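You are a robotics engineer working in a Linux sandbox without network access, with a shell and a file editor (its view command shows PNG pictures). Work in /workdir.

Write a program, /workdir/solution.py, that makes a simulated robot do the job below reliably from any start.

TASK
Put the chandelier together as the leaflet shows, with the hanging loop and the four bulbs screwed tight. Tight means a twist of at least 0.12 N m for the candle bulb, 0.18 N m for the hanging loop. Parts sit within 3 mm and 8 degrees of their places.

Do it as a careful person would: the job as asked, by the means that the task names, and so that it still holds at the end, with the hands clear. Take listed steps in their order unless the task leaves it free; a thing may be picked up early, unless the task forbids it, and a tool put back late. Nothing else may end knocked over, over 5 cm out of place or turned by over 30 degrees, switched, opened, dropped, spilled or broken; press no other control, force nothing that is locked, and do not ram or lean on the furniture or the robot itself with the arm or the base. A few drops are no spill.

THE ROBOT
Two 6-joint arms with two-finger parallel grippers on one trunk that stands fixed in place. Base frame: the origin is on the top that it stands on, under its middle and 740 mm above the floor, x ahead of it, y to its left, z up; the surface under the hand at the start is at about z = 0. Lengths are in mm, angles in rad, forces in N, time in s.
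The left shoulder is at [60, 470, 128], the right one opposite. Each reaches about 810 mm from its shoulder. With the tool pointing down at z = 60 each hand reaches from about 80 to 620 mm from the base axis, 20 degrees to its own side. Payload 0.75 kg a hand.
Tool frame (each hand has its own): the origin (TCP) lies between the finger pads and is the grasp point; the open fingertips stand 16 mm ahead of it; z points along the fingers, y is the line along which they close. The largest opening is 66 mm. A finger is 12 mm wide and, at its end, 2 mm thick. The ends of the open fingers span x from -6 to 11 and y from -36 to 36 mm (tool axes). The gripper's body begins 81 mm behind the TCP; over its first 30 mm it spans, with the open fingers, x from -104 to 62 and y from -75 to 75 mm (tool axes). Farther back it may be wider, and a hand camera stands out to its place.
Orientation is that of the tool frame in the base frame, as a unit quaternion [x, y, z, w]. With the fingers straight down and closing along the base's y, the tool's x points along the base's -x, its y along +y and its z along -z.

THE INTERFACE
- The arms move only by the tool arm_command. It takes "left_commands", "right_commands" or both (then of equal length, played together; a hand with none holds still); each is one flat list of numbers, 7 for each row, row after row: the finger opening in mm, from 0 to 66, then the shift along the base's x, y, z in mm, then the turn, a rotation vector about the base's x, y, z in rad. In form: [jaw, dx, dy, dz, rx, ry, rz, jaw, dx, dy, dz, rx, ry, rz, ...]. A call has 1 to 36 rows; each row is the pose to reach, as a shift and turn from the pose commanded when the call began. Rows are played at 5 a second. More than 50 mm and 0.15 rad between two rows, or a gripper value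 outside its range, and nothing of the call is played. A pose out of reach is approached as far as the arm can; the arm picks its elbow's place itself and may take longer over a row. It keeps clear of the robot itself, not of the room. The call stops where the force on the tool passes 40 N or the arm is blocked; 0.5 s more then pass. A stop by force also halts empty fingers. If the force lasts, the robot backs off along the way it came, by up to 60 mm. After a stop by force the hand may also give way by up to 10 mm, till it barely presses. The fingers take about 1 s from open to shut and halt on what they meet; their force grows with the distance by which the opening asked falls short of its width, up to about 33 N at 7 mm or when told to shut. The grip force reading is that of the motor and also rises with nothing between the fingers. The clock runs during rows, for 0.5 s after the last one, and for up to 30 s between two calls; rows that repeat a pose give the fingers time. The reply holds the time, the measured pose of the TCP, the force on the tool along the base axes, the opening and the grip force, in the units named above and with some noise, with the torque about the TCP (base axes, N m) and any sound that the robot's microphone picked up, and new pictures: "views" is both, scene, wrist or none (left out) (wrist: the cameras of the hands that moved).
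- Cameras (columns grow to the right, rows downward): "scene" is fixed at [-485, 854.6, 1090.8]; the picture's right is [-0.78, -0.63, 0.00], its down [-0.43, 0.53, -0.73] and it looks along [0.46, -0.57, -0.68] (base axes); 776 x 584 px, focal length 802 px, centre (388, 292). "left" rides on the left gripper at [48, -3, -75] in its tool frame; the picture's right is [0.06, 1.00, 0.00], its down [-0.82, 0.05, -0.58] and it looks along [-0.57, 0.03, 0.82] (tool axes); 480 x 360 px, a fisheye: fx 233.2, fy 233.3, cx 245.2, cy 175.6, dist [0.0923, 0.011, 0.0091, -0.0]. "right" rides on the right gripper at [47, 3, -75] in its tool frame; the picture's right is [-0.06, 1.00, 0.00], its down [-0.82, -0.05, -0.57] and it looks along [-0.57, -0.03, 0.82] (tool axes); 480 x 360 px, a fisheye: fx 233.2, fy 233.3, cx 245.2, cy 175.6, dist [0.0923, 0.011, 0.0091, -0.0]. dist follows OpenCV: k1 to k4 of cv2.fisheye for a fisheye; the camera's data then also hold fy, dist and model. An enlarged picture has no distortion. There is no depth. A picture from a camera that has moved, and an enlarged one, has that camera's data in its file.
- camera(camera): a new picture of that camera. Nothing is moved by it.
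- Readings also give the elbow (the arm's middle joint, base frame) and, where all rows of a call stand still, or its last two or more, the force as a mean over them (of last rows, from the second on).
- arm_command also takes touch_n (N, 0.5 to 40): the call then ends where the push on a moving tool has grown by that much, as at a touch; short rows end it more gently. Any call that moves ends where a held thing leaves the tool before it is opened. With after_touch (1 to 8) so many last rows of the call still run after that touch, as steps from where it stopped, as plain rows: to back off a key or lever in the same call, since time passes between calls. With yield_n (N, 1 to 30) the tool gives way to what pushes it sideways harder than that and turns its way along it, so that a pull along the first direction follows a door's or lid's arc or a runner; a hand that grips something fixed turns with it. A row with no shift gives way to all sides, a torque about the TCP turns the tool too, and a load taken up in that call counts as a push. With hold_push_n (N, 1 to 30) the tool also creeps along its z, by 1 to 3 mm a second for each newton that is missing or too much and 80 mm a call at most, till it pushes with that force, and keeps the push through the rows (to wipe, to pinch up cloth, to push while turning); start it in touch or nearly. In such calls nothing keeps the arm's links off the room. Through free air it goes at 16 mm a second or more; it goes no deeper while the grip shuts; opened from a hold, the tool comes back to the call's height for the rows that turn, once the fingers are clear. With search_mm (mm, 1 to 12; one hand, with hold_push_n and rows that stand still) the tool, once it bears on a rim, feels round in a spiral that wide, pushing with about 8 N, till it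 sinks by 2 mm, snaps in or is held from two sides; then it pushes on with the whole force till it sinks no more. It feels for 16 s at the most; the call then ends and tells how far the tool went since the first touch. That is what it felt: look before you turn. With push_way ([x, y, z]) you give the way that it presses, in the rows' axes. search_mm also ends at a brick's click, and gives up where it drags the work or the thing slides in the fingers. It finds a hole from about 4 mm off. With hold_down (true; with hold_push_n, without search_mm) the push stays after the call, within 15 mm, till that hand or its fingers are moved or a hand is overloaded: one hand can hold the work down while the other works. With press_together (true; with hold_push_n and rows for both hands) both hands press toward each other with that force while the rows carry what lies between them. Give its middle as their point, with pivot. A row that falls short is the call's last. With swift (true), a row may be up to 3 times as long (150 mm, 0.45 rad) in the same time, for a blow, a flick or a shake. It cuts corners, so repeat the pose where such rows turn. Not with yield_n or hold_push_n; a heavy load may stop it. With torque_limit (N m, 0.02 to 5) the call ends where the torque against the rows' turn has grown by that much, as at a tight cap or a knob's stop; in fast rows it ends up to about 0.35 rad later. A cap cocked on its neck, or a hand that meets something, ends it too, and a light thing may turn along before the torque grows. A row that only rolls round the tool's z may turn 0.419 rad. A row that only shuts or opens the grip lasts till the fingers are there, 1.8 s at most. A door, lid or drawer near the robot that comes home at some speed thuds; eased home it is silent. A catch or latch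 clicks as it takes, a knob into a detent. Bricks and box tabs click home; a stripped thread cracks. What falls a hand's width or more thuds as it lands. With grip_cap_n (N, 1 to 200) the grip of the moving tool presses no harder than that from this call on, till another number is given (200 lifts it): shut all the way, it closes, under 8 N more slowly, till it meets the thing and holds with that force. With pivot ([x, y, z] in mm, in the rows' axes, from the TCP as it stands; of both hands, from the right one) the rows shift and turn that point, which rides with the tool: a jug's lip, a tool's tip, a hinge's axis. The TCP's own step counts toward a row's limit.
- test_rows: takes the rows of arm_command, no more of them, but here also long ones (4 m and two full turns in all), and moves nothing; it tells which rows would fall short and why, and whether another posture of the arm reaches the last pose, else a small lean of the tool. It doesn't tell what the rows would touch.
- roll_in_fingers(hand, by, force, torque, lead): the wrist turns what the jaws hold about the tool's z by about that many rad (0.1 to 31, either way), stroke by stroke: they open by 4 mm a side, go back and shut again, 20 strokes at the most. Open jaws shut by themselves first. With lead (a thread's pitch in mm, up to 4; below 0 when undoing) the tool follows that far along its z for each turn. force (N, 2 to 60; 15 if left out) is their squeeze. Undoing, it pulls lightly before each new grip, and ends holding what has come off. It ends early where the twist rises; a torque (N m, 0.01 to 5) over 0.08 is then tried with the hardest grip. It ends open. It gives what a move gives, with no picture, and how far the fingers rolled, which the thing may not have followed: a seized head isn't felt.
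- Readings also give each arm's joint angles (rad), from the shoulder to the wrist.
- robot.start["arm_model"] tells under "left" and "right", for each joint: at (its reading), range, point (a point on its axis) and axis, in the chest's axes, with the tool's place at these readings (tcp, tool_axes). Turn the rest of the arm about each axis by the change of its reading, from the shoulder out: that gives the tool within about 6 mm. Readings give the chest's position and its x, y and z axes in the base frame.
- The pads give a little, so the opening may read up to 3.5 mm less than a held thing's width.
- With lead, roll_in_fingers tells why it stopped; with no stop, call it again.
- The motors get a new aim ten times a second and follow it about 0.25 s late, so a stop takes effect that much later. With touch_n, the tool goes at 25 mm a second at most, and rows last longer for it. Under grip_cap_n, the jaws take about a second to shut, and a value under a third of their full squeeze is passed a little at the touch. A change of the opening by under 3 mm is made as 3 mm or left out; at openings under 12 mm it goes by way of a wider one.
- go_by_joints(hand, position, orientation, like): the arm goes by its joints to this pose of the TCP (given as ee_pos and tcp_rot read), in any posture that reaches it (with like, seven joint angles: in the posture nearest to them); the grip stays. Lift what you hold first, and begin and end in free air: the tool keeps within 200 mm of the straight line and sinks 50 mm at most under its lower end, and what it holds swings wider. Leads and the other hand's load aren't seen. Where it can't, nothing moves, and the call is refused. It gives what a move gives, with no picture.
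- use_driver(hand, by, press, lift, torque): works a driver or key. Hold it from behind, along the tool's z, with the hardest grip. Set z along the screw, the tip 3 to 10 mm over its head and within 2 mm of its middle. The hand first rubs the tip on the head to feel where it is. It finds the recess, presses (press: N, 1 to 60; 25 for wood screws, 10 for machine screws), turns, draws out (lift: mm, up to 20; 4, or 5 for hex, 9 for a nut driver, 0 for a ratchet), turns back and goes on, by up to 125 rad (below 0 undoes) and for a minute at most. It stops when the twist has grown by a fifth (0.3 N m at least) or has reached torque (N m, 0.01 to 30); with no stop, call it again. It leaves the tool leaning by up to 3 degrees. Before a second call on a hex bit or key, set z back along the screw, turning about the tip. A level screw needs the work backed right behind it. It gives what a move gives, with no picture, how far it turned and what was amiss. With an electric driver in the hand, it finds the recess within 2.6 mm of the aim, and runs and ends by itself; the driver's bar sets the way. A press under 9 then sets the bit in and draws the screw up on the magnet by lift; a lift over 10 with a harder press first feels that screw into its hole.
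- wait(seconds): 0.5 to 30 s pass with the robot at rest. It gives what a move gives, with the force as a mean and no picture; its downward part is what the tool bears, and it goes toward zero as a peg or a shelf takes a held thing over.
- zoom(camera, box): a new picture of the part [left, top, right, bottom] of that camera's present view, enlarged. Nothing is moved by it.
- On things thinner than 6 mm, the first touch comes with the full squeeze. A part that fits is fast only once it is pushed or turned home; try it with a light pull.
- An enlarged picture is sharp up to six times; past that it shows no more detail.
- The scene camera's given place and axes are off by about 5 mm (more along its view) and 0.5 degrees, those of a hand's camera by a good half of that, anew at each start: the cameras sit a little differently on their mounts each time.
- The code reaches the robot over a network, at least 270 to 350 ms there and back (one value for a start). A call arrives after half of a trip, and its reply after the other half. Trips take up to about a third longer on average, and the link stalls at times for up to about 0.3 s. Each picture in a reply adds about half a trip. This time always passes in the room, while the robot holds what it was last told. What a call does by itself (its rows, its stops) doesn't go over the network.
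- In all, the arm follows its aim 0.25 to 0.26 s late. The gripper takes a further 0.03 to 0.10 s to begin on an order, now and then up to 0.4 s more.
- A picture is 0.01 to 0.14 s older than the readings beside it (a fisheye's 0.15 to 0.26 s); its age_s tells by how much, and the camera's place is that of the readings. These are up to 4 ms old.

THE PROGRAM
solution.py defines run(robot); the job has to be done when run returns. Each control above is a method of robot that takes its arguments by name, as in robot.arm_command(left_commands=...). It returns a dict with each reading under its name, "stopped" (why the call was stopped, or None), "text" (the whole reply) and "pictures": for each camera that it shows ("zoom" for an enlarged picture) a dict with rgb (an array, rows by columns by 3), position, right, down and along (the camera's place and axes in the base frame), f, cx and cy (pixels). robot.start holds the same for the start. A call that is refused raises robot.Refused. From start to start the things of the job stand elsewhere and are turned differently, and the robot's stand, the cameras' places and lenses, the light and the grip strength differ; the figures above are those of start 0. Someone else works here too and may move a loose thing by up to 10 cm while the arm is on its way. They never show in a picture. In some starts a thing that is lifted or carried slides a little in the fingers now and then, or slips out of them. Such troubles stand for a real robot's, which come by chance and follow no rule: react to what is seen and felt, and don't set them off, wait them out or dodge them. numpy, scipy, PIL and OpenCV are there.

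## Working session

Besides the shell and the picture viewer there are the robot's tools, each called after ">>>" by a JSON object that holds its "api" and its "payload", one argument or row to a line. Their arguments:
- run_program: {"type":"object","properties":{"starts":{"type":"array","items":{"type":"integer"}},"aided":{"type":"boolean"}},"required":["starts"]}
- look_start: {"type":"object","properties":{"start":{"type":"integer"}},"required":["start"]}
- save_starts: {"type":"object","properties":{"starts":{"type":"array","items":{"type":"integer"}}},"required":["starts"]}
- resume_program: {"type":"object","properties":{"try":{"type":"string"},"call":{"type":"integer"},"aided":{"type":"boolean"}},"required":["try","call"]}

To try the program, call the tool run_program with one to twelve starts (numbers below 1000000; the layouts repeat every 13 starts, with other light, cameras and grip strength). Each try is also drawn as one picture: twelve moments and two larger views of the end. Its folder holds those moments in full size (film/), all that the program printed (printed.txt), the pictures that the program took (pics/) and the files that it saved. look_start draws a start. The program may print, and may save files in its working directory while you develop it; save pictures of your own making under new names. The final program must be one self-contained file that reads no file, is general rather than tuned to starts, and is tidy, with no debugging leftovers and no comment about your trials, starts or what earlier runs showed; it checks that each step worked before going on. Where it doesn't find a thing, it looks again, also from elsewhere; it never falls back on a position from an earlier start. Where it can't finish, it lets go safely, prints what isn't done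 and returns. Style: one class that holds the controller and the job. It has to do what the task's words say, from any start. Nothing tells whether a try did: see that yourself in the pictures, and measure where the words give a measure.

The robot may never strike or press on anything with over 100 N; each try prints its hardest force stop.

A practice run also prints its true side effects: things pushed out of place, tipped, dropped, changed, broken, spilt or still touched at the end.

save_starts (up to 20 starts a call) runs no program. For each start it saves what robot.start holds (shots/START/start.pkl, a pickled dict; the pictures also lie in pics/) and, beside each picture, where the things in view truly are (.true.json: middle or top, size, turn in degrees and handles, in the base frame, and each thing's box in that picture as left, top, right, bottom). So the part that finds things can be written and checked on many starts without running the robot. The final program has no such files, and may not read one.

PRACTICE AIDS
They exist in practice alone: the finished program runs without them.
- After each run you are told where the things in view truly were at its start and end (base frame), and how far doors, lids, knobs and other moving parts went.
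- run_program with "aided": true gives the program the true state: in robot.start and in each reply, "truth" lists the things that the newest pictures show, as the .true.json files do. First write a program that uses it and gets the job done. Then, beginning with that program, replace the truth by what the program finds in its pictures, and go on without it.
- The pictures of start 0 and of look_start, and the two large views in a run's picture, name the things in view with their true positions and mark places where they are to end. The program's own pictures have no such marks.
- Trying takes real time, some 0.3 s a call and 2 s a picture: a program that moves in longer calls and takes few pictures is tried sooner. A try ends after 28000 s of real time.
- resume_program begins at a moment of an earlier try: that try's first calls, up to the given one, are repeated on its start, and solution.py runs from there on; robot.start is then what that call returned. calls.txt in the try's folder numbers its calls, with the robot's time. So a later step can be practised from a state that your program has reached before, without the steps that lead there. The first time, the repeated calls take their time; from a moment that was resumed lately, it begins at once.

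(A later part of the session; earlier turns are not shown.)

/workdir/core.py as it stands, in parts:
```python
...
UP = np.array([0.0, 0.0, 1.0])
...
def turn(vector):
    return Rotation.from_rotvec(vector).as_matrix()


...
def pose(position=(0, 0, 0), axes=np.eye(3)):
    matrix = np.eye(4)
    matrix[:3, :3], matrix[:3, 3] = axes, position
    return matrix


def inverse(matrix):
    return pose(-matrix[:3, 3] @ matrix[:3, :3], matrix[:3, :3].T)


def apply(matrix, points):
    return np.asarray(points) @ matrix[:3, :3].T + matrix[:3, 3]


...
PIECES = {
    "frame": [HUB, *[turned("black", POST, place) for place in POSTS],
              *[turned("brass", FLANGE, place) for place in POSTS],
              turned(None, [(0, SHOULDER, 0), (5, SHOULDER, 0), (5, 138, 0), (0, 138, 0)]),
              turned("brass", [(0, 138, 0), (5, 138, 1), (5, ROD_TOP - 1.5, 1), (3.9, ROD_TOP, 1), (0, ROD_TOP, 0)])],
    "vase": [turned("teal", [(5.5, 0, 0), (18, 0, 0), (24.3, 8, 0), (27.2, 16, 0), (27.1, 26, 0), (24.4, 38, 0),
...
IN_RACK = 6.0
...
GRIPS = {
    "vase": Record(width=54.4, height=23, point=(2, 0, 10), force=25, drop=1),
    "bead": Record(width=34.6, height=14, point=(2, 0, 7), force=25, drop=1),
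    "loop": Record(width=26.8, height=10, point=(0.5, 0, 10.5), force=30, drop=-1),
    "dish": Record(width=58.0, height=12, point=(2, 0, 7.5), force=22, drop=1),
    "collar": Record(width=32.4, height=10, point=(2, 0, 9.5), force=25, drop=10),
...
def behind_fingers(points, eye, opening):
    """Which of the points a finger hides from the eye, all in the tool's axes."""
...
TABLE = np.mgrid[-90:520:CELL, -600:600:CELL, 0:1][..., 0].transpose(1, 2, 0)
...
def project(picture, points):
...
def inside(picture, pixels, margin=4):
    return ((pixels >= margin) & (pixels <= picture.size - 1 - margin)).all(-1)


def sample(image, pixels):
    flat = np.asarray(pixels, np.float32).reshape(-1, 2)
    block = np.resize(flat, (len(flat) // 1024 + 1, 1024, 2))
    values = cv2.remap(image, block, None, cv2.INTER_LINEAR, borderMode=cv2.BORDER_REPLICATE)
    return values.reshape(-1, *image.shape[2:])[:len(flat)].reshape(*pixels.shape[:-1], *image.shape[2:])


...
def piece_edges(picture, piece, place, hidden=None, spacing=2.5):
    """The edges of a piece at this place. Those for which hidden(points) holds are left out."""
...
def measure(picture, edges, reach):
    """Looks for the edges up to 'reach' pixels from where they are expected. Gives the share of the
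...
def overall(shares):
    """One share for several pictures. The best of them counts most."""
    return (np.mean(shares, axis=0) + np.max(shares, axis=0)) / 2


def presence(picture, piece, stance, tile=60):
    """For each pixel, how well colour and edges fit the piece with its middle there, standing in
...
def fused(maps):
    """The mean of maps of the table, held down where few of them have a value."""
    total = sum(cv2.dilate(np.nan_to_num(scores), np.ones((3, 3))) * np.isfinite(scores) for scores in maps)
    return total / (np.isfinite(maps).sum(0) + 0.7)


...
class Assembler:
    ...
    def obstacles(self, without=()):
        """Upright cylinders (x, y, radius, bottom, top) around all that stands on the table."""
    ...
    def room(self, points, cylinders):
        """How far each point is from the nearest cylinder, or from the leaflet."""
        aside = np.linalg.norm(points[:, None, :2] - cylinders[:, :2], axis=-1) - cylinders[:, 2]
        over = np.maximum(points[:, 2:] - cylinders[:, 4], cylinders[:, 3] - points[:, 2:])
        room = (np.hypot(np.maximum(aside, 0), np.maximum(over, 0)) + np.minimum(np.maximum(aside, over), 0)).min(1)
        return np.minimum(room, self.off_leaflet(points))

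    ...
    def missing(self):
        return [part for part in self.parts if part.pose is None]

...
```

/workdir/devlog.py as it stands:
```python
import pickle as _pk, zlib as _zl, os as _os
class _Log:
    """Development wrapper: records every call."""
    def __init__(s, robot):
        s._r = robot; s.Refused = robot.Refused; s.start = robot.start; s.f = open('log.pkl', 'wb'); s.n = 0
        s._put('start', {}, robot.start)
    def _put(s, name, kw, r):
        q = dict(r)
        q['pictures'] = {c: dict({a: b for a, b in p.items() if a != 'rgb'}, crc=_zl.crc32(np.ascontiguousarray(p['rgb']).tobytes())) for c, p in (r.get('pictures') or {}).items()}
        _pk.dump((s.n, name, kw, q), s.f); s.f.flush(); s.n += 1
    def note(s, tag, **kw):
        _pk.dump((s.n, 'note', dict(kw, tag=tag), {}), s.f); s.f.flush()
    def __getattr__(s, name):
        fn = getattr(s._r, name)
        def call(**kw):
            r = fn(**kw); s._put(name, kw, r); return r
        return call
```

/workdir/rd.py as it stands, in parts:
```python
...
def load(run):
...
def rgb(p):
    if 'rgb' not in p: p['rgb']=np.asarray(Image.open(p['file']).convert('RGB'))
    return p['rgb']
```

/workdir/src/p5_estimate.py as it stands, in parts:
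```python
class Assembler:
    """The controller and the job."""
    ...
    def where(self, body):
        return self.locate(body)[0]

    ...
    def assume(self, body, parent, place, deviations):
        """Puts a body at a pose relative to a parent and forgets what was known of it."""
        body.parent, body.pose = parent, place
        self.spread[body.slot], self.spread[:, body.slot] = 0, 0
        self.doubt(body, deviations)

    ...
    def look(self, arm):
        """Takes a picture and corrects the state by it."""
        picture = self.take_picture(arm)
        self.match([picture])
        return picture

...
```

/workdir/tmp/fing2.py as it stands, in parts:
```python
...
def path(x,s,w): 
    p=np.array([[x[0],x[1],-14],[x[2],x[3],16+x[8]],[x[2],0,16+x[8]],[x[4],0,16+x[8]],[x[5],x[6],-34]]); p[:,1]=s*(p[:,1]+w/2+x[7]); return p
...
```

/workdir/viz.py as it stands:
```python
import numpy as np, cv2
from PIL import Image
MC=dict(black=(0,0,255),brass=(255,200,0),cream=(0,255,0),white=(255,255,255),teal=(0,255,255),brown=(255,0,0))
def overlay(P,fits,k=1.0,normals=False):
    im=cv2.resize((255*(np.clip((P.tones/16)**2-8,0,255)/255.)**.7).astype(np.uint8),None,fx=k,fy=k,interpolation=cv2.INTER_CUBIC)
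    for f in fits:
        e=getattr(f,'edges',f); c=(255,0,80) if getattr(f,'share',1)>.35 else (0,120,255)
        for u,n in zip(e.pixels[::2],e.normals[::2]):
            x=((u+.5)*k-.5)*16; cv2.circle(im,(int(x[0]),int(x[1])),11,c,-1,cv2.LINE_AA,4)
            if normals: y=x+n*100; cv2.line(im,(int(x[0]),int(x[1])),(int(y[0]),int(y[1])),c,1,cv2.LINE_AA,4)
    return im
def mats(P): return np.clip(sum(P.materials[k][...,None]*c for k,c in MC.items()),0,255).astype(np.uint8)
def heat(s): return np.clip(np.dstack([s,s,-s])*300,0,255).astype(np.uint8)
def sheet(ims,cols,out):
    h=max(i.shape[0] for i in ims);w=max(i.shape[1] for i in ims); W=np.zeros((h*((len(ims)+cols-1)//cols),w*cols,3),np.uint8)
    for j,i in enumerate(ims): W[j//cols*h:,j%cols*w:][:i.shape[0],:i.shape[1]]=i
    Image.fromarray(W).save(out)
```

```bash
cd /workdir && cat devfull.py && cat rd.py dev_plain.py sub.py && cat tmp/capture.py && cat tmp/planwatch.py && ls runs/031_start112 runs/031_start112/st && ls runs/031_start112/pics | tail -12
```

```text
"""dev wrapper for whole runs: compact log, overlays, snapshots for resume"""
import os; os.environ.setdefault('OMP_NUM_THREADS','1'); os.environ.setdefault('OPENBLAS_NUM_THREADS','1')
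import sys,time,pickle,traceback; sys.path.insert(0,'/workdir')
from core import *
import viz
cv2.setNumThreads(1)
exec(open('/workdir/devlog.py').read())
np.set_printoptions(suppress=True,linewidth=200,precision=1)
NM={'drip dish':'dish','candle collar':'collar','candle sleeve':'sleeve','center vase':'vase','neck bead':'bead','candle bulb':'bulb'}
class Full(Assembler):
    base=0
    def __init__(s,robot):
        s.np=0; s.init(robot); super().__init__(s.log)
    def init(s,robot):
        s.log=s.robot=_Log(robot); os.makedirs('ov',exist_ok=True); os.makedirs('st',exist_ok=True); s.f=open('dev.txt','w',buffering=1); s.truth=None; s.last=robot.start
    def p(s,*a): print(f'[{s.base+s.log.n-1}]',*a,file=s.f)
    def read(s,r):
        s.last=r
        if r.get('stopped'): s.p('  STOPPED',r['stopped'][:110])
        for l in r['text'].split('\n'):
            if 'sound' in l.lower() or 'heard' in l.lower(): s.p('  SOUND',l[:100])
        return super().read(r)
    def match(s,Ps,*a,**k):
        fits=super().match(Ps,*a,**k); s.fits=fits
        if not getattr(s,'quiet',0): s.show(Ps,fits)
        return fits
    def show(s,Ps,fits):
        for P in Ps:
            F=[f for f in fits if f.picture is P]; s.np+=1
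            viz.Image.fromarray(viz.overlay(P,F)).save(f'ov/{s.np:03d}.jpg',quality=88)
            s.p(f'    pic {s.np}',P.arm.name[0],' '.join(f'{b.kind}:{share_found([f for f in F if f.body is b]):.2f}' for b in s.known() if any(f.body is b for f in F)))
    def match_load(s,Ps,part):
        s.quiet=1; s.n_hyp=0
        try: super().match_load(Ps,part)
        finally: s.quiet=0
        s.show(Ps,[f for P in Ps for f in s.observe(P,s.spread,3)]); s.p(f'    load seen {part.seen:.2f}','searched' if s.n_hyp else '')
    def restore(s,x): s.n_hyp+=1; super().restore(x)
    def take_picture(s,*a,**k):
        P=super().take_picture(*a,**k); return P
    def fr(s): return f'frame {s.frame.pose[:2,3]} {np.degrees(turn_vector(s.frame.pose[:3,:3])[2]):.1f}'
    def held(s,a):
        b=a.load; return f'held {apply(b.pose,GRIPS[b.kind].height*UP)} lean {np.arctan2(-b.pose[0,2],-b.pose[2,2]):.2f} w {a.opening} f {s.last[a.name+"_grasp_force"]}'
    def survey(s):
        super().survey(); s.p('SURVEY',s.fr(),'leaflet',None if s.leaflet is None else s.leaflet[:2,3],[(b.kind,None if b.pose is None else b.pose[:2,3].round().tolist()) for b in s.parts],'t',s.last['clock'])
    def save(s,name):
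        pickle.dump(dict({k:v for k,v in s.__dict__.items() if k not in('robot','log','f','last','survey','look_closely','fits')},base=s.base+s.log.n-1),open(f'st/{name}.pkl','wb'))
    def complete(s,seat):
        k=[i for i,x in enumerate(s.seats) if x is seat][0]
        if seat.attempts==1: s.save(k)
        s.k=k; s.p('STEP',k,seat.kind,'t',s.last.get('clock'),'cpu',round(time.process_time())); super().complete(seat)
    def pick(s,p):
        s.p(' pick',p.part.kind,p.arm.name,s.where(p.part)[:2,3],'lean',p.lean,'hd',round(np.degrees(p.heading)),'cost',round(p.cost,2)); super().pick(p); s.p(' picked',s.held(p.arm))
    def settle(s,a,goal,tol):
        n=s.log.n; super().settle(a,goal,tol); t=s.where(a); s.p('   settle',tol,'n',s.log.n-n,'err',apply(t,s.tip(a))-apply(goal,s.tip(a)),f'{np.linalg.norm(difference(t,goal)[3:]):.3f}')
    def watch(s,a,t):
        r=super().watch(a,t); s.p('  watch',r,a.name,s.where(a.camera)[:3,3]-t); return r
    def enter(s,a,seat,goal,eyes):
        s.seat=seat; super().enter(a,seat,goal,eyes); s.p('  entered')
    def look_closely(s,arms,t,bodies,*k):
        r=super().look_closely(arms,t,bodies,*k); b=bodies[0]; txt=''
        if b.kind!='frame':
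            P=inverse(s.frame.pose)@s.where(b); q=min((P[:3,3]-x.place[:3,3] for x in s.seats),key=np.linalg.norm); txt=f'{b.kind} at {q} tilt {np.degrees(P[:2,2])} '+(s.held(b.parent) if b.parent is not None and b.parent.kind=='hand' else '')
        s.p('   look',r,txt,s.fr(),'F',s.last[arms[0].name+'_contact_force']); return r
    def leave(s,part,start,seat):
        s.p('  let go at',start[:3,3]-s.over(seat,seat.rest),'table' if seat.parent is None else ''); super().leave(part,start,seat)
    def attempt(s,action,*a,**k):
        def logged(*a):
            try: action(*a)
            except (Setback,s.robot.Refused) as e: s.p('SETBACK in',action.__name__,':',str(e)[:300]); raise
        return super().attempt(logged,*a,**k)
    def inspect(s,*a):
        s.p(' inspect'); seats=[x for x in s.seats if x.part is not None]; parts=[x.part for x in seats]; s.sc=[]
        def lk(*a): r=Assembler.look_closely(s,*a); s.sc.append([b.seen for b in [s.frame]+parts]); return r
        s.look_closely=lk
        try: super().inspect(*a)
        finally: del s.look_closely
        sc=np.array(s.sc); s.p(' INSPECTED',len(sc),' '.join(f'{b.kind}:{m:.2f}'+('' if b.pose is not None else '(LOST)') for b,m in zip([s.frame]+parts,sc.mean(0)+sc.max(0))),'todo',len(s.to_do()))
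        s.p('   places',' '.join(f'{x.kind}{(inverse(x.place)@x.part.pose)[:3,3]}' for x in seats if x.part is not None))
    def screw(s,seat):
        s.save('screw%d'%[i for i,x in enumerate(s.seats) if x is seat][0]); s.p(' SCREW'); super().screw(seat)
    def drive(s,a,tools,*k,**o):
        r=super().drive(a,tools,*k,**o)
        if 'torque_limit' in o: s.p('  stroke',a.name,'q6',a.joints[5].round(2),'M',r[a.name+'_moment'],'F',r[a.name+'_contact_force'],'w',a.opening)
        return r
    def wind(s,a):
        m=super().wind(a); s.p('   wind',m); return m
    def recover(s,*a):
        s.p(' recover'); s.save(f'setback{s.base+s.log.n-1}'); super().recover(*a)
    def set_down(s,a): s.p(' set down',a.load.kind); super().set_down(a)
    def search(s,*a,**k):
        s.p(' search',[b.kind for b in s.missing()]); super().search(*a,**k); s.p(' searched, missing',[b.kind for b in s.missing()])
    def park(s,a,*k): s.p('  park',a.name); super().park(a,*k)
def restore(robot,path,cls=Full):
    A=cls.__new__(cls); A.__dict__.update(pickle.load(open(path,'rb'))); A.init(robot); A.survey=lambda: None; return A
def go(A):
    try: A.assemble()
    except Exception: traceback.print_exc(file=A.f); print(traceback.format_exc()[-600:])
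    A.p('END t',A.last.get('clock'),'cpu',round(time.process_time()),'pics',A.np)

class Faulty(Full):
    """injects faults: {step: kind}"""
    faults={}
    def fault(s,kind):
        if s.faults.get(getattr(s,'k',None))==kind: del s.faults[s.k]; s.p('FAULT',kind); return True
    def fetch(s,seat):
        if s.fault('phantom'):
            part=s.loose(seat.kind)[0]; s.lose(part); part.last=pose(s.over(seat,130)); raise Setback('phantom')
        super().fetch(seat)
    def enter(s,a,seat,*k):
        if s.fault('enter'): raise Setback('injected before entry')
        if s.fault('down'): a.load.puts=3; raise Setback('injected: set down')
        if s.fault('dropon'):
            super().enter(a,seat,*k); a.order=min(GRIPS[seat.kind].width+12,66); s.send(a,[a.aim]*6); raise Setback('dropped on seat')
        super().enter(a,seat,*k)
    def sits(s,seat):
        if seat.parent is not None and seat.kind not in THREADS and s.fault('reseat'): s.again=2
        if getattr(s,'again',0) and seat.kind not in THREADS: s.again-=1; return False
        return super().sits(seat)
    def wind(s,a):
        if a.order==0 and s.fault('screw'): raise Setback('injected in screw')
        return super().wind(a)
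    def regrip(s,a,seat):
        r=super().regrip(a,seat)
        if s.fault('regrip'): raise Setback('injected in regrip')
        return r
import pickle, glob, zlib, os, json, numpy as np
from PIL import Image
def load(run):
    if not os.path.isdir(run): run=sorted(glob.glob(f'/workdir/runs/{int(run):03d}_*'))[0]
    fn=glob.glob(run+'/**/log.pkl',recursive=True)[0]
    L=[]
    with open(fn,'rb') as f:
        while True:
            try: L.append(pickle.load(f))
            except (EOFError,pickle.UnpicklingError): break
    ix=run+'/crc.json'
    if os.path.exists(ix): M={int(k):v for k,v in json.load(open(ix)).items()}
    else:
        M={zlib.crc32(np.asarray(Image.open(p).convert('RGB')).tobytes()):p for p in glob.glob(run+'/pics/*.png')}
        json.dump(M,open(ix,'w'))
    for n,name,kw,r in L:
        for c,p in r.get('pictures',{}).items(): p['file']=M.get(p['crc'])
    return L
def rgb(p):
    if 'rgb' not in p: p['rgb']=np.asarray(Image.open(p['file']).convert('RGB'))
    return p['rgb']
import sys; sys.path.insert(0,'/workdir')
from devfull import *
def run(robot): go(Full(robot))
def sub(f,a,b):
    f=f if '/' in f or f.endswith('.py') else __import__('glob').glob(f'/workdir/src/{f}_*')[0]
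    s=open(f).read(); assert s.count(a)==1,(f,s.count(a),a); open(f,'w').write(s.replace(a,b))
def between(f,a,b,new):
    f=f if '/' in f or f.endswith('.py') else __import__('glob').glob(f'/workdir/src/{f}_*')[0]
    s=open(f).read(); i=s.index(a); j=s.index(b,i+1) if b else len(s); open(f,'w').write(s[:i]+new+s[j:])
"""full replay of a logged run with the code it ran; dumps the state before each look_closely"""
import os; os.environ['OMP_NUM_THREADS']='1'; os.environ['OPENBLAS_NUM_THREADS']='1'
import sys,pickle,importlib.util,copy,numpy as np,cv2; sys.path.insert(0,'/workdir'); import rd
cv2.setNumThreads(1)
d=sys.argv[1].rstrip('/'); run=os.path.basename(d); nr=run[:3]; st=int(run.split('start')[1])
spec=importlib.util.spec_from_file_location('c',f'/workdir/tmp/core{nr}.py'); C=importlib.util.module_from_spec(spec); spec.loader.exec_module(C)
L=rd.load(d)
class Done(BaseException): pass
class Fake:
    class Refused(Exception): pass
    def __init__(s):
        s.start=L[0][3]; s.i=0; s.pics=[]
        for p in s.start['pictures'].values(): p['rgb']=np.zeros((360,480,3),np.uint8)
    def __getattr__(s,name):
        def call(**k):
            s.i+=1
            if s.i>=len(L) or L[s.i][1]!=name: print(run,'end/diverged at',s.i,len(L)); raise Done
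            r=copy.deepcopy(L[s.i][3])
            if name in('camera','zoom'):
                s.pics.append((name,k['camera'],copy.deepcopy(r)))
                for p in r['pictures'].values(): rd.rgb(p)
            return r
        return call
cases=[]
class Cap(C.Assembler):
    k=None; inside=None
    def complete(s,seat):
        s.k=[i for i,x in enumerate(s.seats) if x is seat][0]; super().complete(seat)
    def enter(s,a,seat,*k):
        s.inside=0
        try: super().enter(a,seat,*k)
        finally: s.inside=None
    def look_closely(s,arms,t,bodies,*k):
        if s.inside is None: return super().look_closely(arms,t,bodies,*k)
        state=pickle.dumps({k:v for k,v in s.__dict__.items() if k!='robot'}) if s.inside<6 else None; n=len(s.robot.pics)
        r=super().look_closely(arms,t,bodies,*k)
        cases.append(dict(run=run,step=s.k,nth=s.inside,call=s.robot.i,state=state,pics=s.robot.pics[n:],arms=[a.name for a in arms],target=t,ok=bool(r),kind=bodies[0].kind,
             held=bodies[0].pose.copy(),rel=C.inverse(s.frame.pose@s.seats[s.k].place)@s.where(bodies[0]))); s.inside+=1
        return r
cls=Cap; faults={}
if nr=='032':
    src=open('/workdir/tmp/devfull032.py').read(); src=src[src.index('class Faulty'):].replace('(Full)','(Cap)'); g=dict(vars(C),Cap=Cap); exec(src,g); cls=g['Faulty']; cls.p=lambda *a:None
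    src=open('/workdir/tmp/sol032.py').read(); exec(src[src.index('PL='):src.index('def run')],g); faults={**g['PL'][st%4],**g['PL2'][st%4]}
A=cls(Fake()); A.faults=faults
try: A.assemble()
except Done: pass
os.makedirs('/workdir/tmp/cases',exist_ok=True); pickle.dump(cases,open(f'/workdir/tmp/cases/{run}.pkl','wb')); print(run,len(cases),'cases; calls',A.robot.i,len(L))
import sys,pickle,glob; sys.path.insert(0,'/workdir')
from devfull import *
import devfull
W1,W2=float(sys.argv[1]),float(sys.argv[2])
class P(Assembler):
    def allowed(s,arm,tools): return all(s.posture(arm,t) is not None for t in tools)
res=[]
for st in (131,134,137):
  for k in (0,1,2,3,4,5,6,7,8,9,10,11,12,13,14,15,16,17,18):
    f=f'/workdir/runs/033_start{st}/st/{k}.pkl'
    A=P.__new__(P); A.__dict__.update(pickle.load(open(f,'rb')))
    seat=A.seats[k]
    if not A.loose(seat.kind): continue
    plan=A.plan(A.loose(seat.kind),seat)
    if plan is None: continue
    arm,other=plan.arm,A.other(plan.arm)
    ways=A.deliveries(arm,seat,plan.lean); target=A.over(seat,seat.entry+10)
    ways=sorted((c+W1*np.cos(h-A.azimuth(other,target))**2,h,c) for c,h in ways)
    h=ways[0][1]; tool=A.grip_pose(seat.kind,A.over(seat,seat.entry+20),h,plan.lean)
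    j=A.posture(arm,tool)
    if j is None: print('no posture',st,k); continue
    arm.joints=j; arm.opening=GRIPS[seat.kind].width
    limbs=A.limbs(arm); cyl=np.vstack([A.obstacles(A.arms),limbs+[0,0,0,-200,200]]); screens=np.vstack([A.around(target,A.arms),limbs]); opt=[]
    for distance,swing,lean in SIDE_VIEWS:
        t=A.view_pose(other,target,distance,swing,lean,1.1-lean); c=A.crowding(other,t,OPEN,cyl,25)
        if c<np.inf and A.posture(other,t) is not None:
            eye=(t@other.mount)[:3,3]; sight=target+np.linspace(60/distance,1,24)[:,None]*(eye-target)
            al=abs(unit((eye-target)[:2])@unit(tool[:2,0])); occ=np.exp((15-A.room(sight,screens).min())/10)
            opt.append((c+occ+distance/300+W2*al**2,c,occ,distance,np.degrees(np.arccos(al)),swing))
    o=min(opt); res.append(o[4])
    if len(sys.argv)>3: print(st,k,seat.kind,arm.name,plan.lean,'hd %d dcost %.2f (best %.2f)'%(np.degrees(h),ways[0][2],min(w[2] for w in ways)),'watch c %.2f occ %.2f d %d ang %d swing %.1f'%o[1:])
print(W1,W2,np.percentile(res,[10,25,50,75]).round())
runs/031_start112:
calls.txt
crc.json
dev.txt
film
film.png
log.pkl
ov
pics
printed.txt
solution.py
st

runs/031_start112/st:
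dropped.pkl
setback120.pkl
225_right.json
225_right.png
228_right.json
228_right.png
230_right.json
230_right.png
232_right.json
232_right.png
234_right.json
234_right.png
236_right.json
236_right.png
```

```bash
cd /workdir && grep -l "slipped" runs/*/dev.txt | head -40; for f in $(grep -l "slipped" runs/03[2-5]*/dev.txt runs/02*/dev.txt); do echo $f; grep -n "slipped" $f | head -3; done; cat show.sh; cat ov.py
```

```text
runs/032_start124/dev.txt
runs/032_start125/dev.txt
runs/033_start130/dev.txt
runs/033_start135/dev.txt
runs/033_start138/dev.txt
runs/035_start145/dev.txt
runs/035_start147/dev.txt
runs/032_start124/dev.txt
330:[405] SETBACK in free_hands : the loop has slipped out of the fingers
333:[406] SETBACK in park : the loop has slipped out of the fingers
runs/032_start125/dev.txt
193:[221] SETBACK in complete : the loop has slipped out of the fingers
runs/033_start130/dev.txt
214:[256] SETBACK in complete : the dish has slipped out of the fingers
1397:[1921] SETBACK in complete : the bulb has slipped out of the fingers
runs/033_start135/dev.txt
940:[1076] SETBACK in complete : the bulb has slipped out of the fingers
runs/033_start138/dev.txt
458:[527] SETBACK in complete : the collar has slipped out of the fingers
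runs/035_start145/dev.txt
228:[277] SETBACK in complete : the dish has slipped out of the fingers
runs/035_start147/dev.txt
316:[376] SETBACK in complete : the collar has slipped out of the fingers
#!/bin/bash
# show.sh run a b [all]
awk -v a=$2 -v b=$3 '{ if (match($0,/^\[[0-9]+\]/)) {n=substr($0,2,RLENGTH-2)+0}; if (n>=a && n<=b) print }' /workdir/runs/$1/dev.txt | if [ -z "$4" ]; then grep -v "pic \|settle\|places"; else cat; fi | cut -c1-230
import sys,glob; sys.path.insert(0,'/workdir')
import viz,numpy as np,cv2
from PIL import Image
r=sys.argv[1]; d=sorted(glob.glob(f'/workdir/runs/{r}*'),key=len)[0] if r!='last' else sorted(glob.glob('/workdir/runs/*'))[-1]
cols=int(sys.argv[2]); k=float(sys.argv[3]); ims=[]
for n in sys.argv[4:]:
    f=glob.glob(f'{d}/ov/{int(n):03d}.*g')[0] if n.isdigit() else glob.glob(f'{d}/{n}*')[0]
    im=cv2.resize(np.array(Image.open(f).convert('RGB')),None,fx=k,fy=k,interpolation=cv2.INTER_AREA if k<1 else cv2.INTER_CUBIC); cv2.putText(im,n[-14:],(3,14),0,.5,(255,255,0),1,cv2.LINE_AA); ims.append(im)
viz.sheet(ims,cols,'/workdir/tmp/a.png')
```

```bash
cd /workdir && ./show.sh 033_start130 1905 2000 | head -40; echo ----; ./show.sh 033_start135 1060 1150 | head -40; echo ---; ./show.sh 033_start130 245 320 | head -30; echo; cat runs/031_start112/solution.py | head -60; cat runs/031_start112/dev.txt | tail -30 | cut -c1-200
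```

```text
[1920]  searched, missing ['bulb']
[1920] STEP 8 collar t 5238.5 cpu 451
[1920]  set down bulb
[1921] SETBACK in complete : the bulb has slipped out of the fingers
[1921]  recover
[1924]   let go at [ 0.5  0.7 -6.8] 
[1924]  inspect
[1924]   park right
[1931]   park left
[1938]  INSPECTED 6 frame:1.12 vase:1.73 bead:1.90 loop:1.74 dish:1.58 dish:1.31 dish:1.54 dish:1.52 collar:1.31 collar:0.59 collar:1.27 collar:1.51 sleeve:1.52 sleeve:1.80 sleeve:1.86 bulb:0.64(LOST) bulb:1.72 todo 11
[1938]  search ['bulb', 'bulb']
[1938]   park right
[1987]  searched, missing ['bulb', 'bulb']
[1987]  search ['bulb', 'bulb']
----
[1067]     load seen 0.74 
[1067]    look True bulb at [ 25.  -96.9  21.3] tilt [0.4 1.5] held [ -3.1  -0.4 -13.3] lean 0.19 w 28.0 f 17.1 frame [176.9  33.6] -6.0 F [-3.2, -3.7, 10.1]
[1070]     load seen 0.77 
[1070]    look True bulb at [ 25.8 -95.5  35.4] tilt [0.4 0.7] held [ -2.9  -0.9 -13.7] lean 0.18 w 28.0 f 17.0 frame [177.1  33.5] -6.0 F [2.6, 4.0, 0.7]
[1073]     load seen 0.83 
[1073]    look True bulb at [ 24.3 -98.7  26.2] tilt [-0.6 -0.4] held [ -3.   -0.7 -13.7] lean 0.19 w 28.0 f 17.4 frame [177.2  33.4] -6.0 F [1.5, 1.6, -0.8]
[1076] SETBACK in complete : the bulb has slipped out of the fingers
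[1076]  recover
[1080]  inspect
[1080]   park right
[1087]   park left
[1094]  INSPECTED 6 frame:1.45 vase:1.69 bead:1.93 loop:1.75 dish:1.56 dish:1.33 dish:1.59 dish:1.60 collar:1.39 collar:1.24 collar:1.51 collar:0.63 sleeve:1.57 sleeve:1.80 sleeve:1.76 sleeve:1.17 bulb:1.33 bulb:1.67 bulb:1.80 tod
[1094]  search ['bulb']
[1142]  searched, missing ['bulb']
[1142] STEP 18 bulb t 2957.2 cpu 165
[1142]  search ['bulb']
---
[248]    look True dish at [-90.7 119.5  -0.5] tilt [-0.1  0. ]  frame [179.2  31.7] -0.4 F [-0.3, 0.8, -2.2]
[252]    look True dish at [-90.6 119.6  -0.5] tilt [-0.1  0. ]  frame [179.2  31.7] -0.4 F [0.1, -2.2, -1.0]
[256]   STOPPED stopped in row 8 (left hand): the held thing left the tool; the commanded pose is now the measured one
[256] SETBACK in complete : the dish has slipped out of the fingers
[256]  recover
[259]  inspect
[259]   park right
[265]   park left
[272]  INSPECTED 6 frame:1.76 vase:1.76 bead:1.86 loop:1.68 todo 16
[272]  search ['dish']
[279]  searched, missing []
[279] STEP 3 dish t 785.3 cpu 49
[280]  pick dish left [186.6 252.8] lean 0.0 hd 0 cost 0.3
[283]    look True dish at [-82.5 132.5  -0.5] tilt [-0.1  0.1]  frame [179.3  31.9] -0.4 F [1.9, -1.3, -0.2]
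[287]    look True dish at [-82.5 132.5  -0.5] tilt [-0.1  0.1]  frame [179.3  31.9] -0.4 F [1.1, -1.0, -1.9]
[289]  picked held [1.8 0.  7.2] lean -0.00 w 57.2 f 18.9
[292]   watch True right [ -95.6 -265.8  152.1]
[294]     load seen 0.77 
[294]    look True dish at [ -0.6  -0.9 136.2] tilt [-0.4  0. ] held [1.9 0.2 7. ] lean -0.01 w 57.2 f 19.1 frame [178.7  31.9] -0.6 F [-0.7, 2.1, -1.4]
[298]     load seen 0.86 
[298]    look True dish at [  0.8  -0.5 118.7] tilt [-0.4 -0.4] held [1.9 0.2 7. ] lean -0.01 w 57.2 f 18.9 frame [178.8  31.9] -0.6 F [-0.1, 0.5, -1.8]
[303]     load seen 0.89 
[303]    look True dish at [  0.3  -0.7 105.1] tilt [ 0.7 -2. ] held [1.9 0.2 7.2] lean -0.01 w 57.2 f 19.4 frame [178.6  31.7] -1.0 F [-1.4, 1.5, -1.6]
[303]   entered
[305]   let go at [ 0.9 -0.9  1.3] 
[308]    look True dish at [-0.6 -0.1 42.5] tilt [-0. -0.]  frame [178.6  31.7] -1.9 F [2.9, -3.4, 0.7]
[308] STEP 4 dish t 838.5 cpu 51
[309]  pick dish left [107.  228.6] lean 0.0 hd 310 cost 0.36
[312]    look True dish at [ 10.4 105.6  -0.4] tilt [-0.1  0. ]  frame [178.6  31.9] -1.9 F [0.3, -1.2, 0.3]
[316]    look True dish at [ 10.5 105.6  -0.4] tilt [-0.1  0. ]  frame [178.6  31.9] -1.9 F [0.8, -3.6, -0.9]

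import sys; sys.path.insert(0,'/workdir')
from devfull import *
class Drop(Full):
    at=None
    def rows(s,arm,aims):
        r=super().rows(arm,aims)
        if s.at is not None and arm.load is not None and len(aims)>8:
            v=np.reshape(r[arm.name+'_commands'],(-1,7)); k=int(s.at*len(v)); v[k:,0]=min(GRIPS[arm.load.kind].width+10,66); s.at=None; arm.order=v[-1,0]
            s.p('  DROP at',(arm.aim[:3,3]+v[min(k+1,len(v)-1),1:4]))
            return {arm.name+'_commands':v.ravel().tolist()}
        return r
    def assemble(s):
        s.survey(); rng=np.random.default_rng(int(s.robot.start['left_ee_pos'][0]*10))
        for k in rng.permutation([0,1,2,4,8,12,13,17]):
            seat=s.seats[k]
            try:
                plan=s.plan(s.loose(seat.kind),seat)
                if plan is None: continue
                s.pick(plan); arm,part=plan.arm,plan.part
                ways=s.deliveries(arm,seat,plan.lean)
                if s.other(arm).order>0: s.park(s.other(arm))
                s.at=rng.uniform(0.05,0.7); s.travel(arm,s.carry_pose(arm,s.over(seat,seat.entry+20),ways[0][1]))
                part.pose=part.parent=arm.load=None; s.set_fingers(arm,66)
            except Setback as e:
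                s.at=None; s.recover()
                for a in s.arms:
                    if a.load is not None: s.set_fingers(a,66); a.load.pose=a.load.parent=None; a.load=None
        for a in s.arms: s.park(a,200)
        s.save('dropped'); s.p('SCAN')
        for a in s.arms:
            s.scan(a); s.scan(a,0.5); s.park(a,200)
def run(robot): go(Drop(robot))
[151]  picked held [2.6 0.  6.6] lean 0.00 w 57.0 f 19.5
[151]   park right
[152]   DROP at [ 18.4 179.1 175.9]
[153]   SOUND heard: thud
[154]   park left
[155]   park right
[156] SCAN
[158]     pic 47 l frame:0.72 dish:0.61 dish:0.86 dish:0.44 collar:0.88 collar:0.63
[160]     pic 48 l frame:0.75 dish:0.75 dish:0.95 dish:0.42 collar:0.77 collar:0.86
[162]     pic 49 l frame:0.69 dish:0.75 dish:0.78 collar:0.77 collar:0.85
[164]     pic 50 l frame:0.83 dish:0.71 dish:0.53 dish:0.52 collar:0.78 collar:0.85 collar:0.78
[166]     pic 51 l frame:0.78 dish:0.65 dish:0.78 collar:0.73 collar:0.57 sleeve:0.83
[168]     pic 52 l frame:0.70 bulb:0.73 bulb:0.50 bulb:0.45 dish:0.77 dish:0.89 dish:0.55 collar:0.73 collar:0.87 sleeve:0.83 sleeve:0.62
[170]     pic 53 l frame:0.73 bulb:0.59 dish:0.70 dish:0.89 dish:0.44 collar:0.83 sleeve:0.87 sleeve:0.44
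[172]     pic 54 l frame:0.84 dish:0.81 collar:0.76 collar:0.82 collar:0.85
[174]     pic 55 l frame:0.79 dish:0.75 dish:0.60 collar:0.72 collar:0.86 collar:0.92 sleeve:0.86
[176]     pic 56 l frame:0.83 dish:0.69 dish:0.82 dish:0.43 collar:0.66 collar:0.56 collar:0.60
[176]   park left
[179]     pic 57 r frame:0.68 bulb:1.00 sleeve:0.78 sleeve:0.90
[181]     pic 58 r frame:0.68 bulb:1.00 bulb:1.00 bulb:1.00 sleeve:0.85
[183]     pic 59 r bulb:1.00 bulb:1.00 bulb:1.00 sleeve:0.67 sleeve:0.70
[185]     pic 60 r frame:0.54 bulb:1.00 bulb:1.00 bulb:1.00 sleeve:0.67
[187]     pic 61 r frame:0.83 bulb:0.94 bulb:1.00 bulb:1.00 collar:0.76 sleeve:0.87 sleeve:0.82
[189]     pic 62 r frame:0.73 bulb:1.00 bulb:1.00 dish:0.74 dish:0.63 dish:0.55 collar:0.81 sleeve:0.78
[191]     pic 63 r frame:0.76 bulb:1.00 bulb:1.00 dish:0.59 collar:0.88 collar:0.78 sleeve:0.63 sleeve:0.75
[193]     pic 64 r bulb:1.00 bulb:1.00 bulb:0.98 sleeve:0.73 sleeve:0.75
[195]     pic 65 r frame:0.84 bulb:1.00 bulb:0.98 bulb:1.00 sleeve:0.71 sleeve:0.83
[197]     pic 66 r frame:0.84 bulb:1.00 bulb:0.89 bulb:1.00 sleeve:0.83 sleeve:0.85
[197]   park right
[198] END t 528.1 cpu 32 pics 66
```

```bash
cd /workdir && cat > tmp/lying_data.py <<'E'
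"""builds tmp/lying/<start>.pkl: state + pictures of the final scans of run 031"""
import sys,pickle,os; sys.path.insert(0,'/workdir')
from devfull import *
import rd
os.makedirs('tmp/lying',exist_ok=True)
for st in range(112,120):
    d=f'/workdir/runs/031_start{st}'
    if not os.path.exists(d+'/st/dropped.pkl'): print('none',st); continue
    S=pickle.load(open(d+'/st/dropped.pkl','rb')); L=rd.load(d)
    pics=[(kw['camera'],r) for n,name,kw,r in L if name=='camera' and n>S['base']]
    class Fake:
        def camera(s,camera):
            c,r=pics.pop(0); assert c==camera; rd.rgb(r['pictures'][c]); s.file=r['pictures'][c]['file']; return r
    A=Assembler.__new__(Assembler); A.__dict__.update(S); A.robot=Fake(); P=[]
    while pics:
        arm=A.arms[pics[0][0]=='right']; arm.opening=66
        p=A.look(arm); p.file=A.robot.file; P.append(p)
    A.robot=None
    pickle.dump((A.__dict__,P),open(f'tmp/lying/{st}.pkl','wb')); print(st,len(P),[b.kind for b in A.missing()])
E
python3 tmp/lying_data.py; cat runs/031_start112/printed.txt | tail -30 | cut -c1-1500; ls runs/031_start112/film | head -20; cat viz.py
```

```text
112 20 ['bulb', 'vase', 'dish', 'loop', 'bead', 'collar', 'sleeve', 'sleeve']
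113 20 ['bulb', 'vase', 'dish', 'loop', 'bead', 'collar', 'sleeve', 'sleeve']
114 20 ['bulb', 'vase', 'dish', 'loop', 'bead', 'collar', 'sleeve', 'sleeve']
115 20 ['bulb', 'vase', 'dish', 'loop', 'bead', 'collar', 'sleeve', 'sleeve']
116 20 ['bulb', 'vase', 'dish', 'loop', 'bead', 'collar', 'sleeve', 'sleeve']
117 20 ['bulb', 'vase', 'dish', 'loop', 'bead', 'collar', 'sleeve', 'sleeve']
118 20 ['bulb', 'vase', 'dish', 'loop', 'bead', 'collar', 'sleeve', 'sleeve']
119 20 ['bulb', 'vase', 'dish', 'loop', 'bead', 'collar', 'sleeve', 'sleeve']
00_0s.png
01_22s.png
02_46s.png
03_73s.png
04_107s.png
05_154s.png
06_186s.png
07_239s.png
08_299s.png
09_376s.png
10_449s.png
11_528s.png
import numpy as np, cv2
from PIL import Image
MC=dict(black=(0,0,255),brass=(255,200,0),cream=(0,255,0),white=(255,255,255),teal=(0,255,255),brown=(255,0,0))
def overlay(P,fits,k=1.0,normals=False):
    im=cv2.resize((255*(np.clip((P.tones/16)**2-8,0,255)/255.)**.7).astype(np.uint8),None,fx=k,fy=k,interpolation=cv2.INTER_CUBIC)
    for f in fits:
        e=getattr(f,'edges',f); c=(255,0,80) if getattr(f,'share',1)>.35 else (0,120,255)
        for u,n in zip(e.pixels[::2],e.normals[::2]):
            x=((u+.5)*k-.5)*16; cv2.circle(im,(int(x[0]),int(x[1])),11,c,-1,cv2.LINE_AA,4)
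            if normals: y=x+n*100; cv2.line(im,(int(x[0]),int(x[1])),(int(y[0]),int(y[1])),c,1,cv2.LINE_AA,4)
    return im
def mats(P): return np.clip(sum(P.materials[k][...,None]*c for k,c in MC.items()),0,255).astype(np.uint8)
def heat(s): return np.clip(np.dstack([s,s,-s])*300,0,255).astype(np.uint8)
def sheet(ims,cols,out):
    h=max(i.shape[0] for i in ims);w=max(i.shape[1] for i in ims); W=np.zeros((h*((len(ims)+cols-1)//cols),w*cols,3),np.uint8)
    for j,i in enumerate(ims): W[j//cols*h:,j%cols*w:][:i.shape[0],:i.shape[1]]=i
    Image.fromarray(W).save(out)
```

```bash
cd /workdir && cat > tmp/lying1.py <<'E'
import sys,pickle,os,time; sys.path.insert(0,'/workdir')
from devfull import *
TIP={"vase":[1.8,1.93],"bead":[np.pi/2],"loop":[1.57,1.75],"dish":[np.pi],"collar":[np.pi/2],"sleeve":[np.pi/2],"bulb":[1.26,1.64]}
def stance(kind,tilt,heading):
    axes=turn(heading*UP)@turn([tilt,0,0]); pc=PIECES[kind][0]
    low=(pc.corners[:,1]*np.cos(tilt)-pc.corners[:,0]*np.sin(tilt)).min()
    mid=axes@pc.middle
    return pose([-mid[0],-mid[1],-low],axes)
def on_t(picture,image,off):
    points,to_tool=TABLE+off,picture.mount@inverse(picture.pose)
    pixels=project(picture,points)
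    hidden=behind_fingers(apply(to_tool,points.reshape(-1,3)),picture.mount[:3,3],picture.opening)
    return np.where(inside(picture,pixels,12)&~hidden.reshape(TABLE.shape[:2]),sample(image,pixels),np.nan)
for st in map(int,sys.argv[1:]):
    S,P=pickle.load(open(f'tmp/lying/{st}.pkl','rb')); A=Assembler.__new__(Assembler); A.__dict__.update(S); A.fixtures=A.fixtures[:9]
    P=P[:5]+P[10:15]; out=[]
    for part in A.missing():
        kind=part.kind; t0=time.time(); res=[]
        sts=[(0,0,pose(IN_RACK*UP*(kind=='bulb')))]
        for t in TIP[kind]:
            n=1 if kind=='dish' else 12 if t==np.pi/2 else 24
            sts+=[(t,h,stance(kind,t,h)) for h in np.arange(n)*np.pi/12]
        for t,h,s in sts:
            pcs=PIECES[kind] if t and kind=='loop' else PIECES[kind][:1]
            sc=np.mean([fused([on_t(p,presence(p,pc,s@pc.place),apply(s@pc.place,pc.middle)) for p in P]) for pc in pcs],0)
            places,sc=TABLE[sc>.12],sc[sc>.12]
            free=A.room(places+apply(s,pcs[0].middle),A.obstacles())>GRIPS[kind].width/2-5 if len(sc) else np.zeros(0,bool)
            if free.any(): res.append((sc[free].max(),t,h,pose(places[free][sc[free].argmax()])@s))
        res.sort(key=lambda e:-e[0])
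        txt=''
        for t in [0]+TIP[kind]:
            for r in [r for r in res if r[1]==t][:1]:
                pc=PIECES[kind][0]; m=apply(r[3],pc.middle); sh=[p for p in P if inside(p,project(p,m),30)]
                q=overall([measure(p,piece_edges(p,pc,r[3]),4).share for p in sh]) if sh else 0
                txt+=f' | t{t:.2f} s{r[0]:.2f} q{q:.2f} h{np.degrees(r[2]):.0f} {m[:2].round()}'
        print(st,kind,f'{time.time()-t0:.0f}s',txt,flush=True)
        if res and res[0][0]>.2:
            A.assume(part,None,res[0][3],[1]*6); m=apply(res[0][3],PIECES[kind][0].middle)
            sh=sorted(P,key=lambda p:np.linalg.norm(project(p,m)-[240,140]))[:2]
            for p in sh:
                im=viz.overlay(p,[piece_edges(p,pc,res[0][3]@pc.place) for pc in PIECES[kind]],3); u=(project(p,m)*3).astype(int); im=np.pad(im,((120,120),(120,120),(0,0)))[u[1]:u[1]+240,u[0]:u[0]+240].copy()
                cv2.putText(im,f'{kind} t{res[0][1]:.2f} {res[0][0]:.2f}',(3,14),0,.5,(255,255,0),1,cv2.LINE_AA); out.append(im)
    viz.sheet(out,8,f'tmp/ly{st}.png')
E
(python3 tmp/lying1.py 112 113 > tmp/ly_a.txt 2>&1 &) ; timeout 570 python3 tmp/lying1.py 114 115 > tmp/ly_b.txt 2>&1; cat tmp/ly_a.txt tmp/ly_b.txt
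```

```text
112 bulb 128s  | t0.00 s0.17 q0.00 h0 [ 80. 312.] | t1.26 s0.39 q0.54 h45 [ 194. -112.] | t1.64 s0.39 q0.40 h225 [ 190. -108.]
112 vase 91s  | t0.00 s0.22 q0.45 h0 [  72. -148.] | t1.80 s0.50 q0.69 h60 [  66. -138.] | t1.93 s0.54 q0.79 h60 [  66. -140.]
112 dish 3s  | t0.00 s0.47 q0.69 h0 [  6. 200.] | t3.14 s0.37 q0.66 h0 [  8. 200.]
112 loop 98s  | t0.00 s0.35 q0.46 h0 [  78. -244.] | t1.57 s0.35 q0.53 h75 [  82. -244.] | t1.75 s0.37 q0.45 h75 [  80. -246.]
112 bead 10s  | t0.00 s0.44 q0.62 h0 [ 136. -238.] | t1.57 s0.42 q0.67 h135 [ 136. -240.]
112 collar 24s  | t0.00 s0.54 q0.60 h0 [350. 290.] | t1.57 s0.52 q0.60 h75 [348. 292.]
112 sleeve 26s  | t0.00 s0.49 q0.73 h0 [ 222. -368.] | t1.57 s0.19 q0.38 h120 [ 118. -122.]
112 sleeve 27s  | t0.00 s0.26 q0.49 h0 [ 128. -140.] | t1.57 s0.19 q0.38 h120 [ 118. -122.]
113 bulb 125s  | t0.00 s0.16 q0.00 h0 [ 62. 330.] | t1.26 s0.46 q0.53 h225 [246. -68.] | t1.64 s0.49 q0.49 h45 [248. -70.]
114 bulb 128s  | t0.00 s0.17 q0.01 h0 [ 88. 284.] | t1.26 s0.47 q0.61 h345 [ 224. -212.] | t1.64 s0.42 q0.46 h165 [ 228. -206.]
114 vase 96s  | t0.00 s0.38 q0.63 h0 [  94. -152.] | t1.80 s0.26 q0.45 h210 [  94. -146.] | t1.93 s0.27 q0.47 h210 [  94. -146.]
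114 dish 3s  | t0.00 s0.16 q0.38 h0 [ -8. 212.] | t3.14 s0.13 q0.38 h0 [-10. 208.]
114 loop 100s  | t0.00 s0.35 q0.71 h0 [  14. -256.] | t1.57 s0.31 q0.73 h165 [  16. -254.] | t1.75 s0.39 q0.79 h165 [  16. -254.]
114 bead 11s  | t0.00 s0.47 q0.62 h0 [ 126. -214.] | t1.57 s0.41 q0.59 h120 [ 126. -216.]
114 collar 22s  | t0.00 s0.63 q0.72 h0 [262. 216.] | t1.57 s0.49 q0.58 h60 [260. 222.]
114 sleeve 25s  | t0.00 s0.14 q0.06 h0 [84. 88.] | t1.57 s0.43 q0.73 h60 [ 184. -242.]
114 sleeve 26s  | t0.00 s0.14 q0.06 h0 [84. 88.] | t1.57 s0.38 q0.70 h60 [ 164. -196.]
115 bulb 122s  | t0.00 s0.36 q0.51 h0 [ 268. -216.] | t1.26 s0.17 q0.27 h315 [ 280. -196.] | t1.64 s0.15 q0.41 h225 [ 290. -390.]
```

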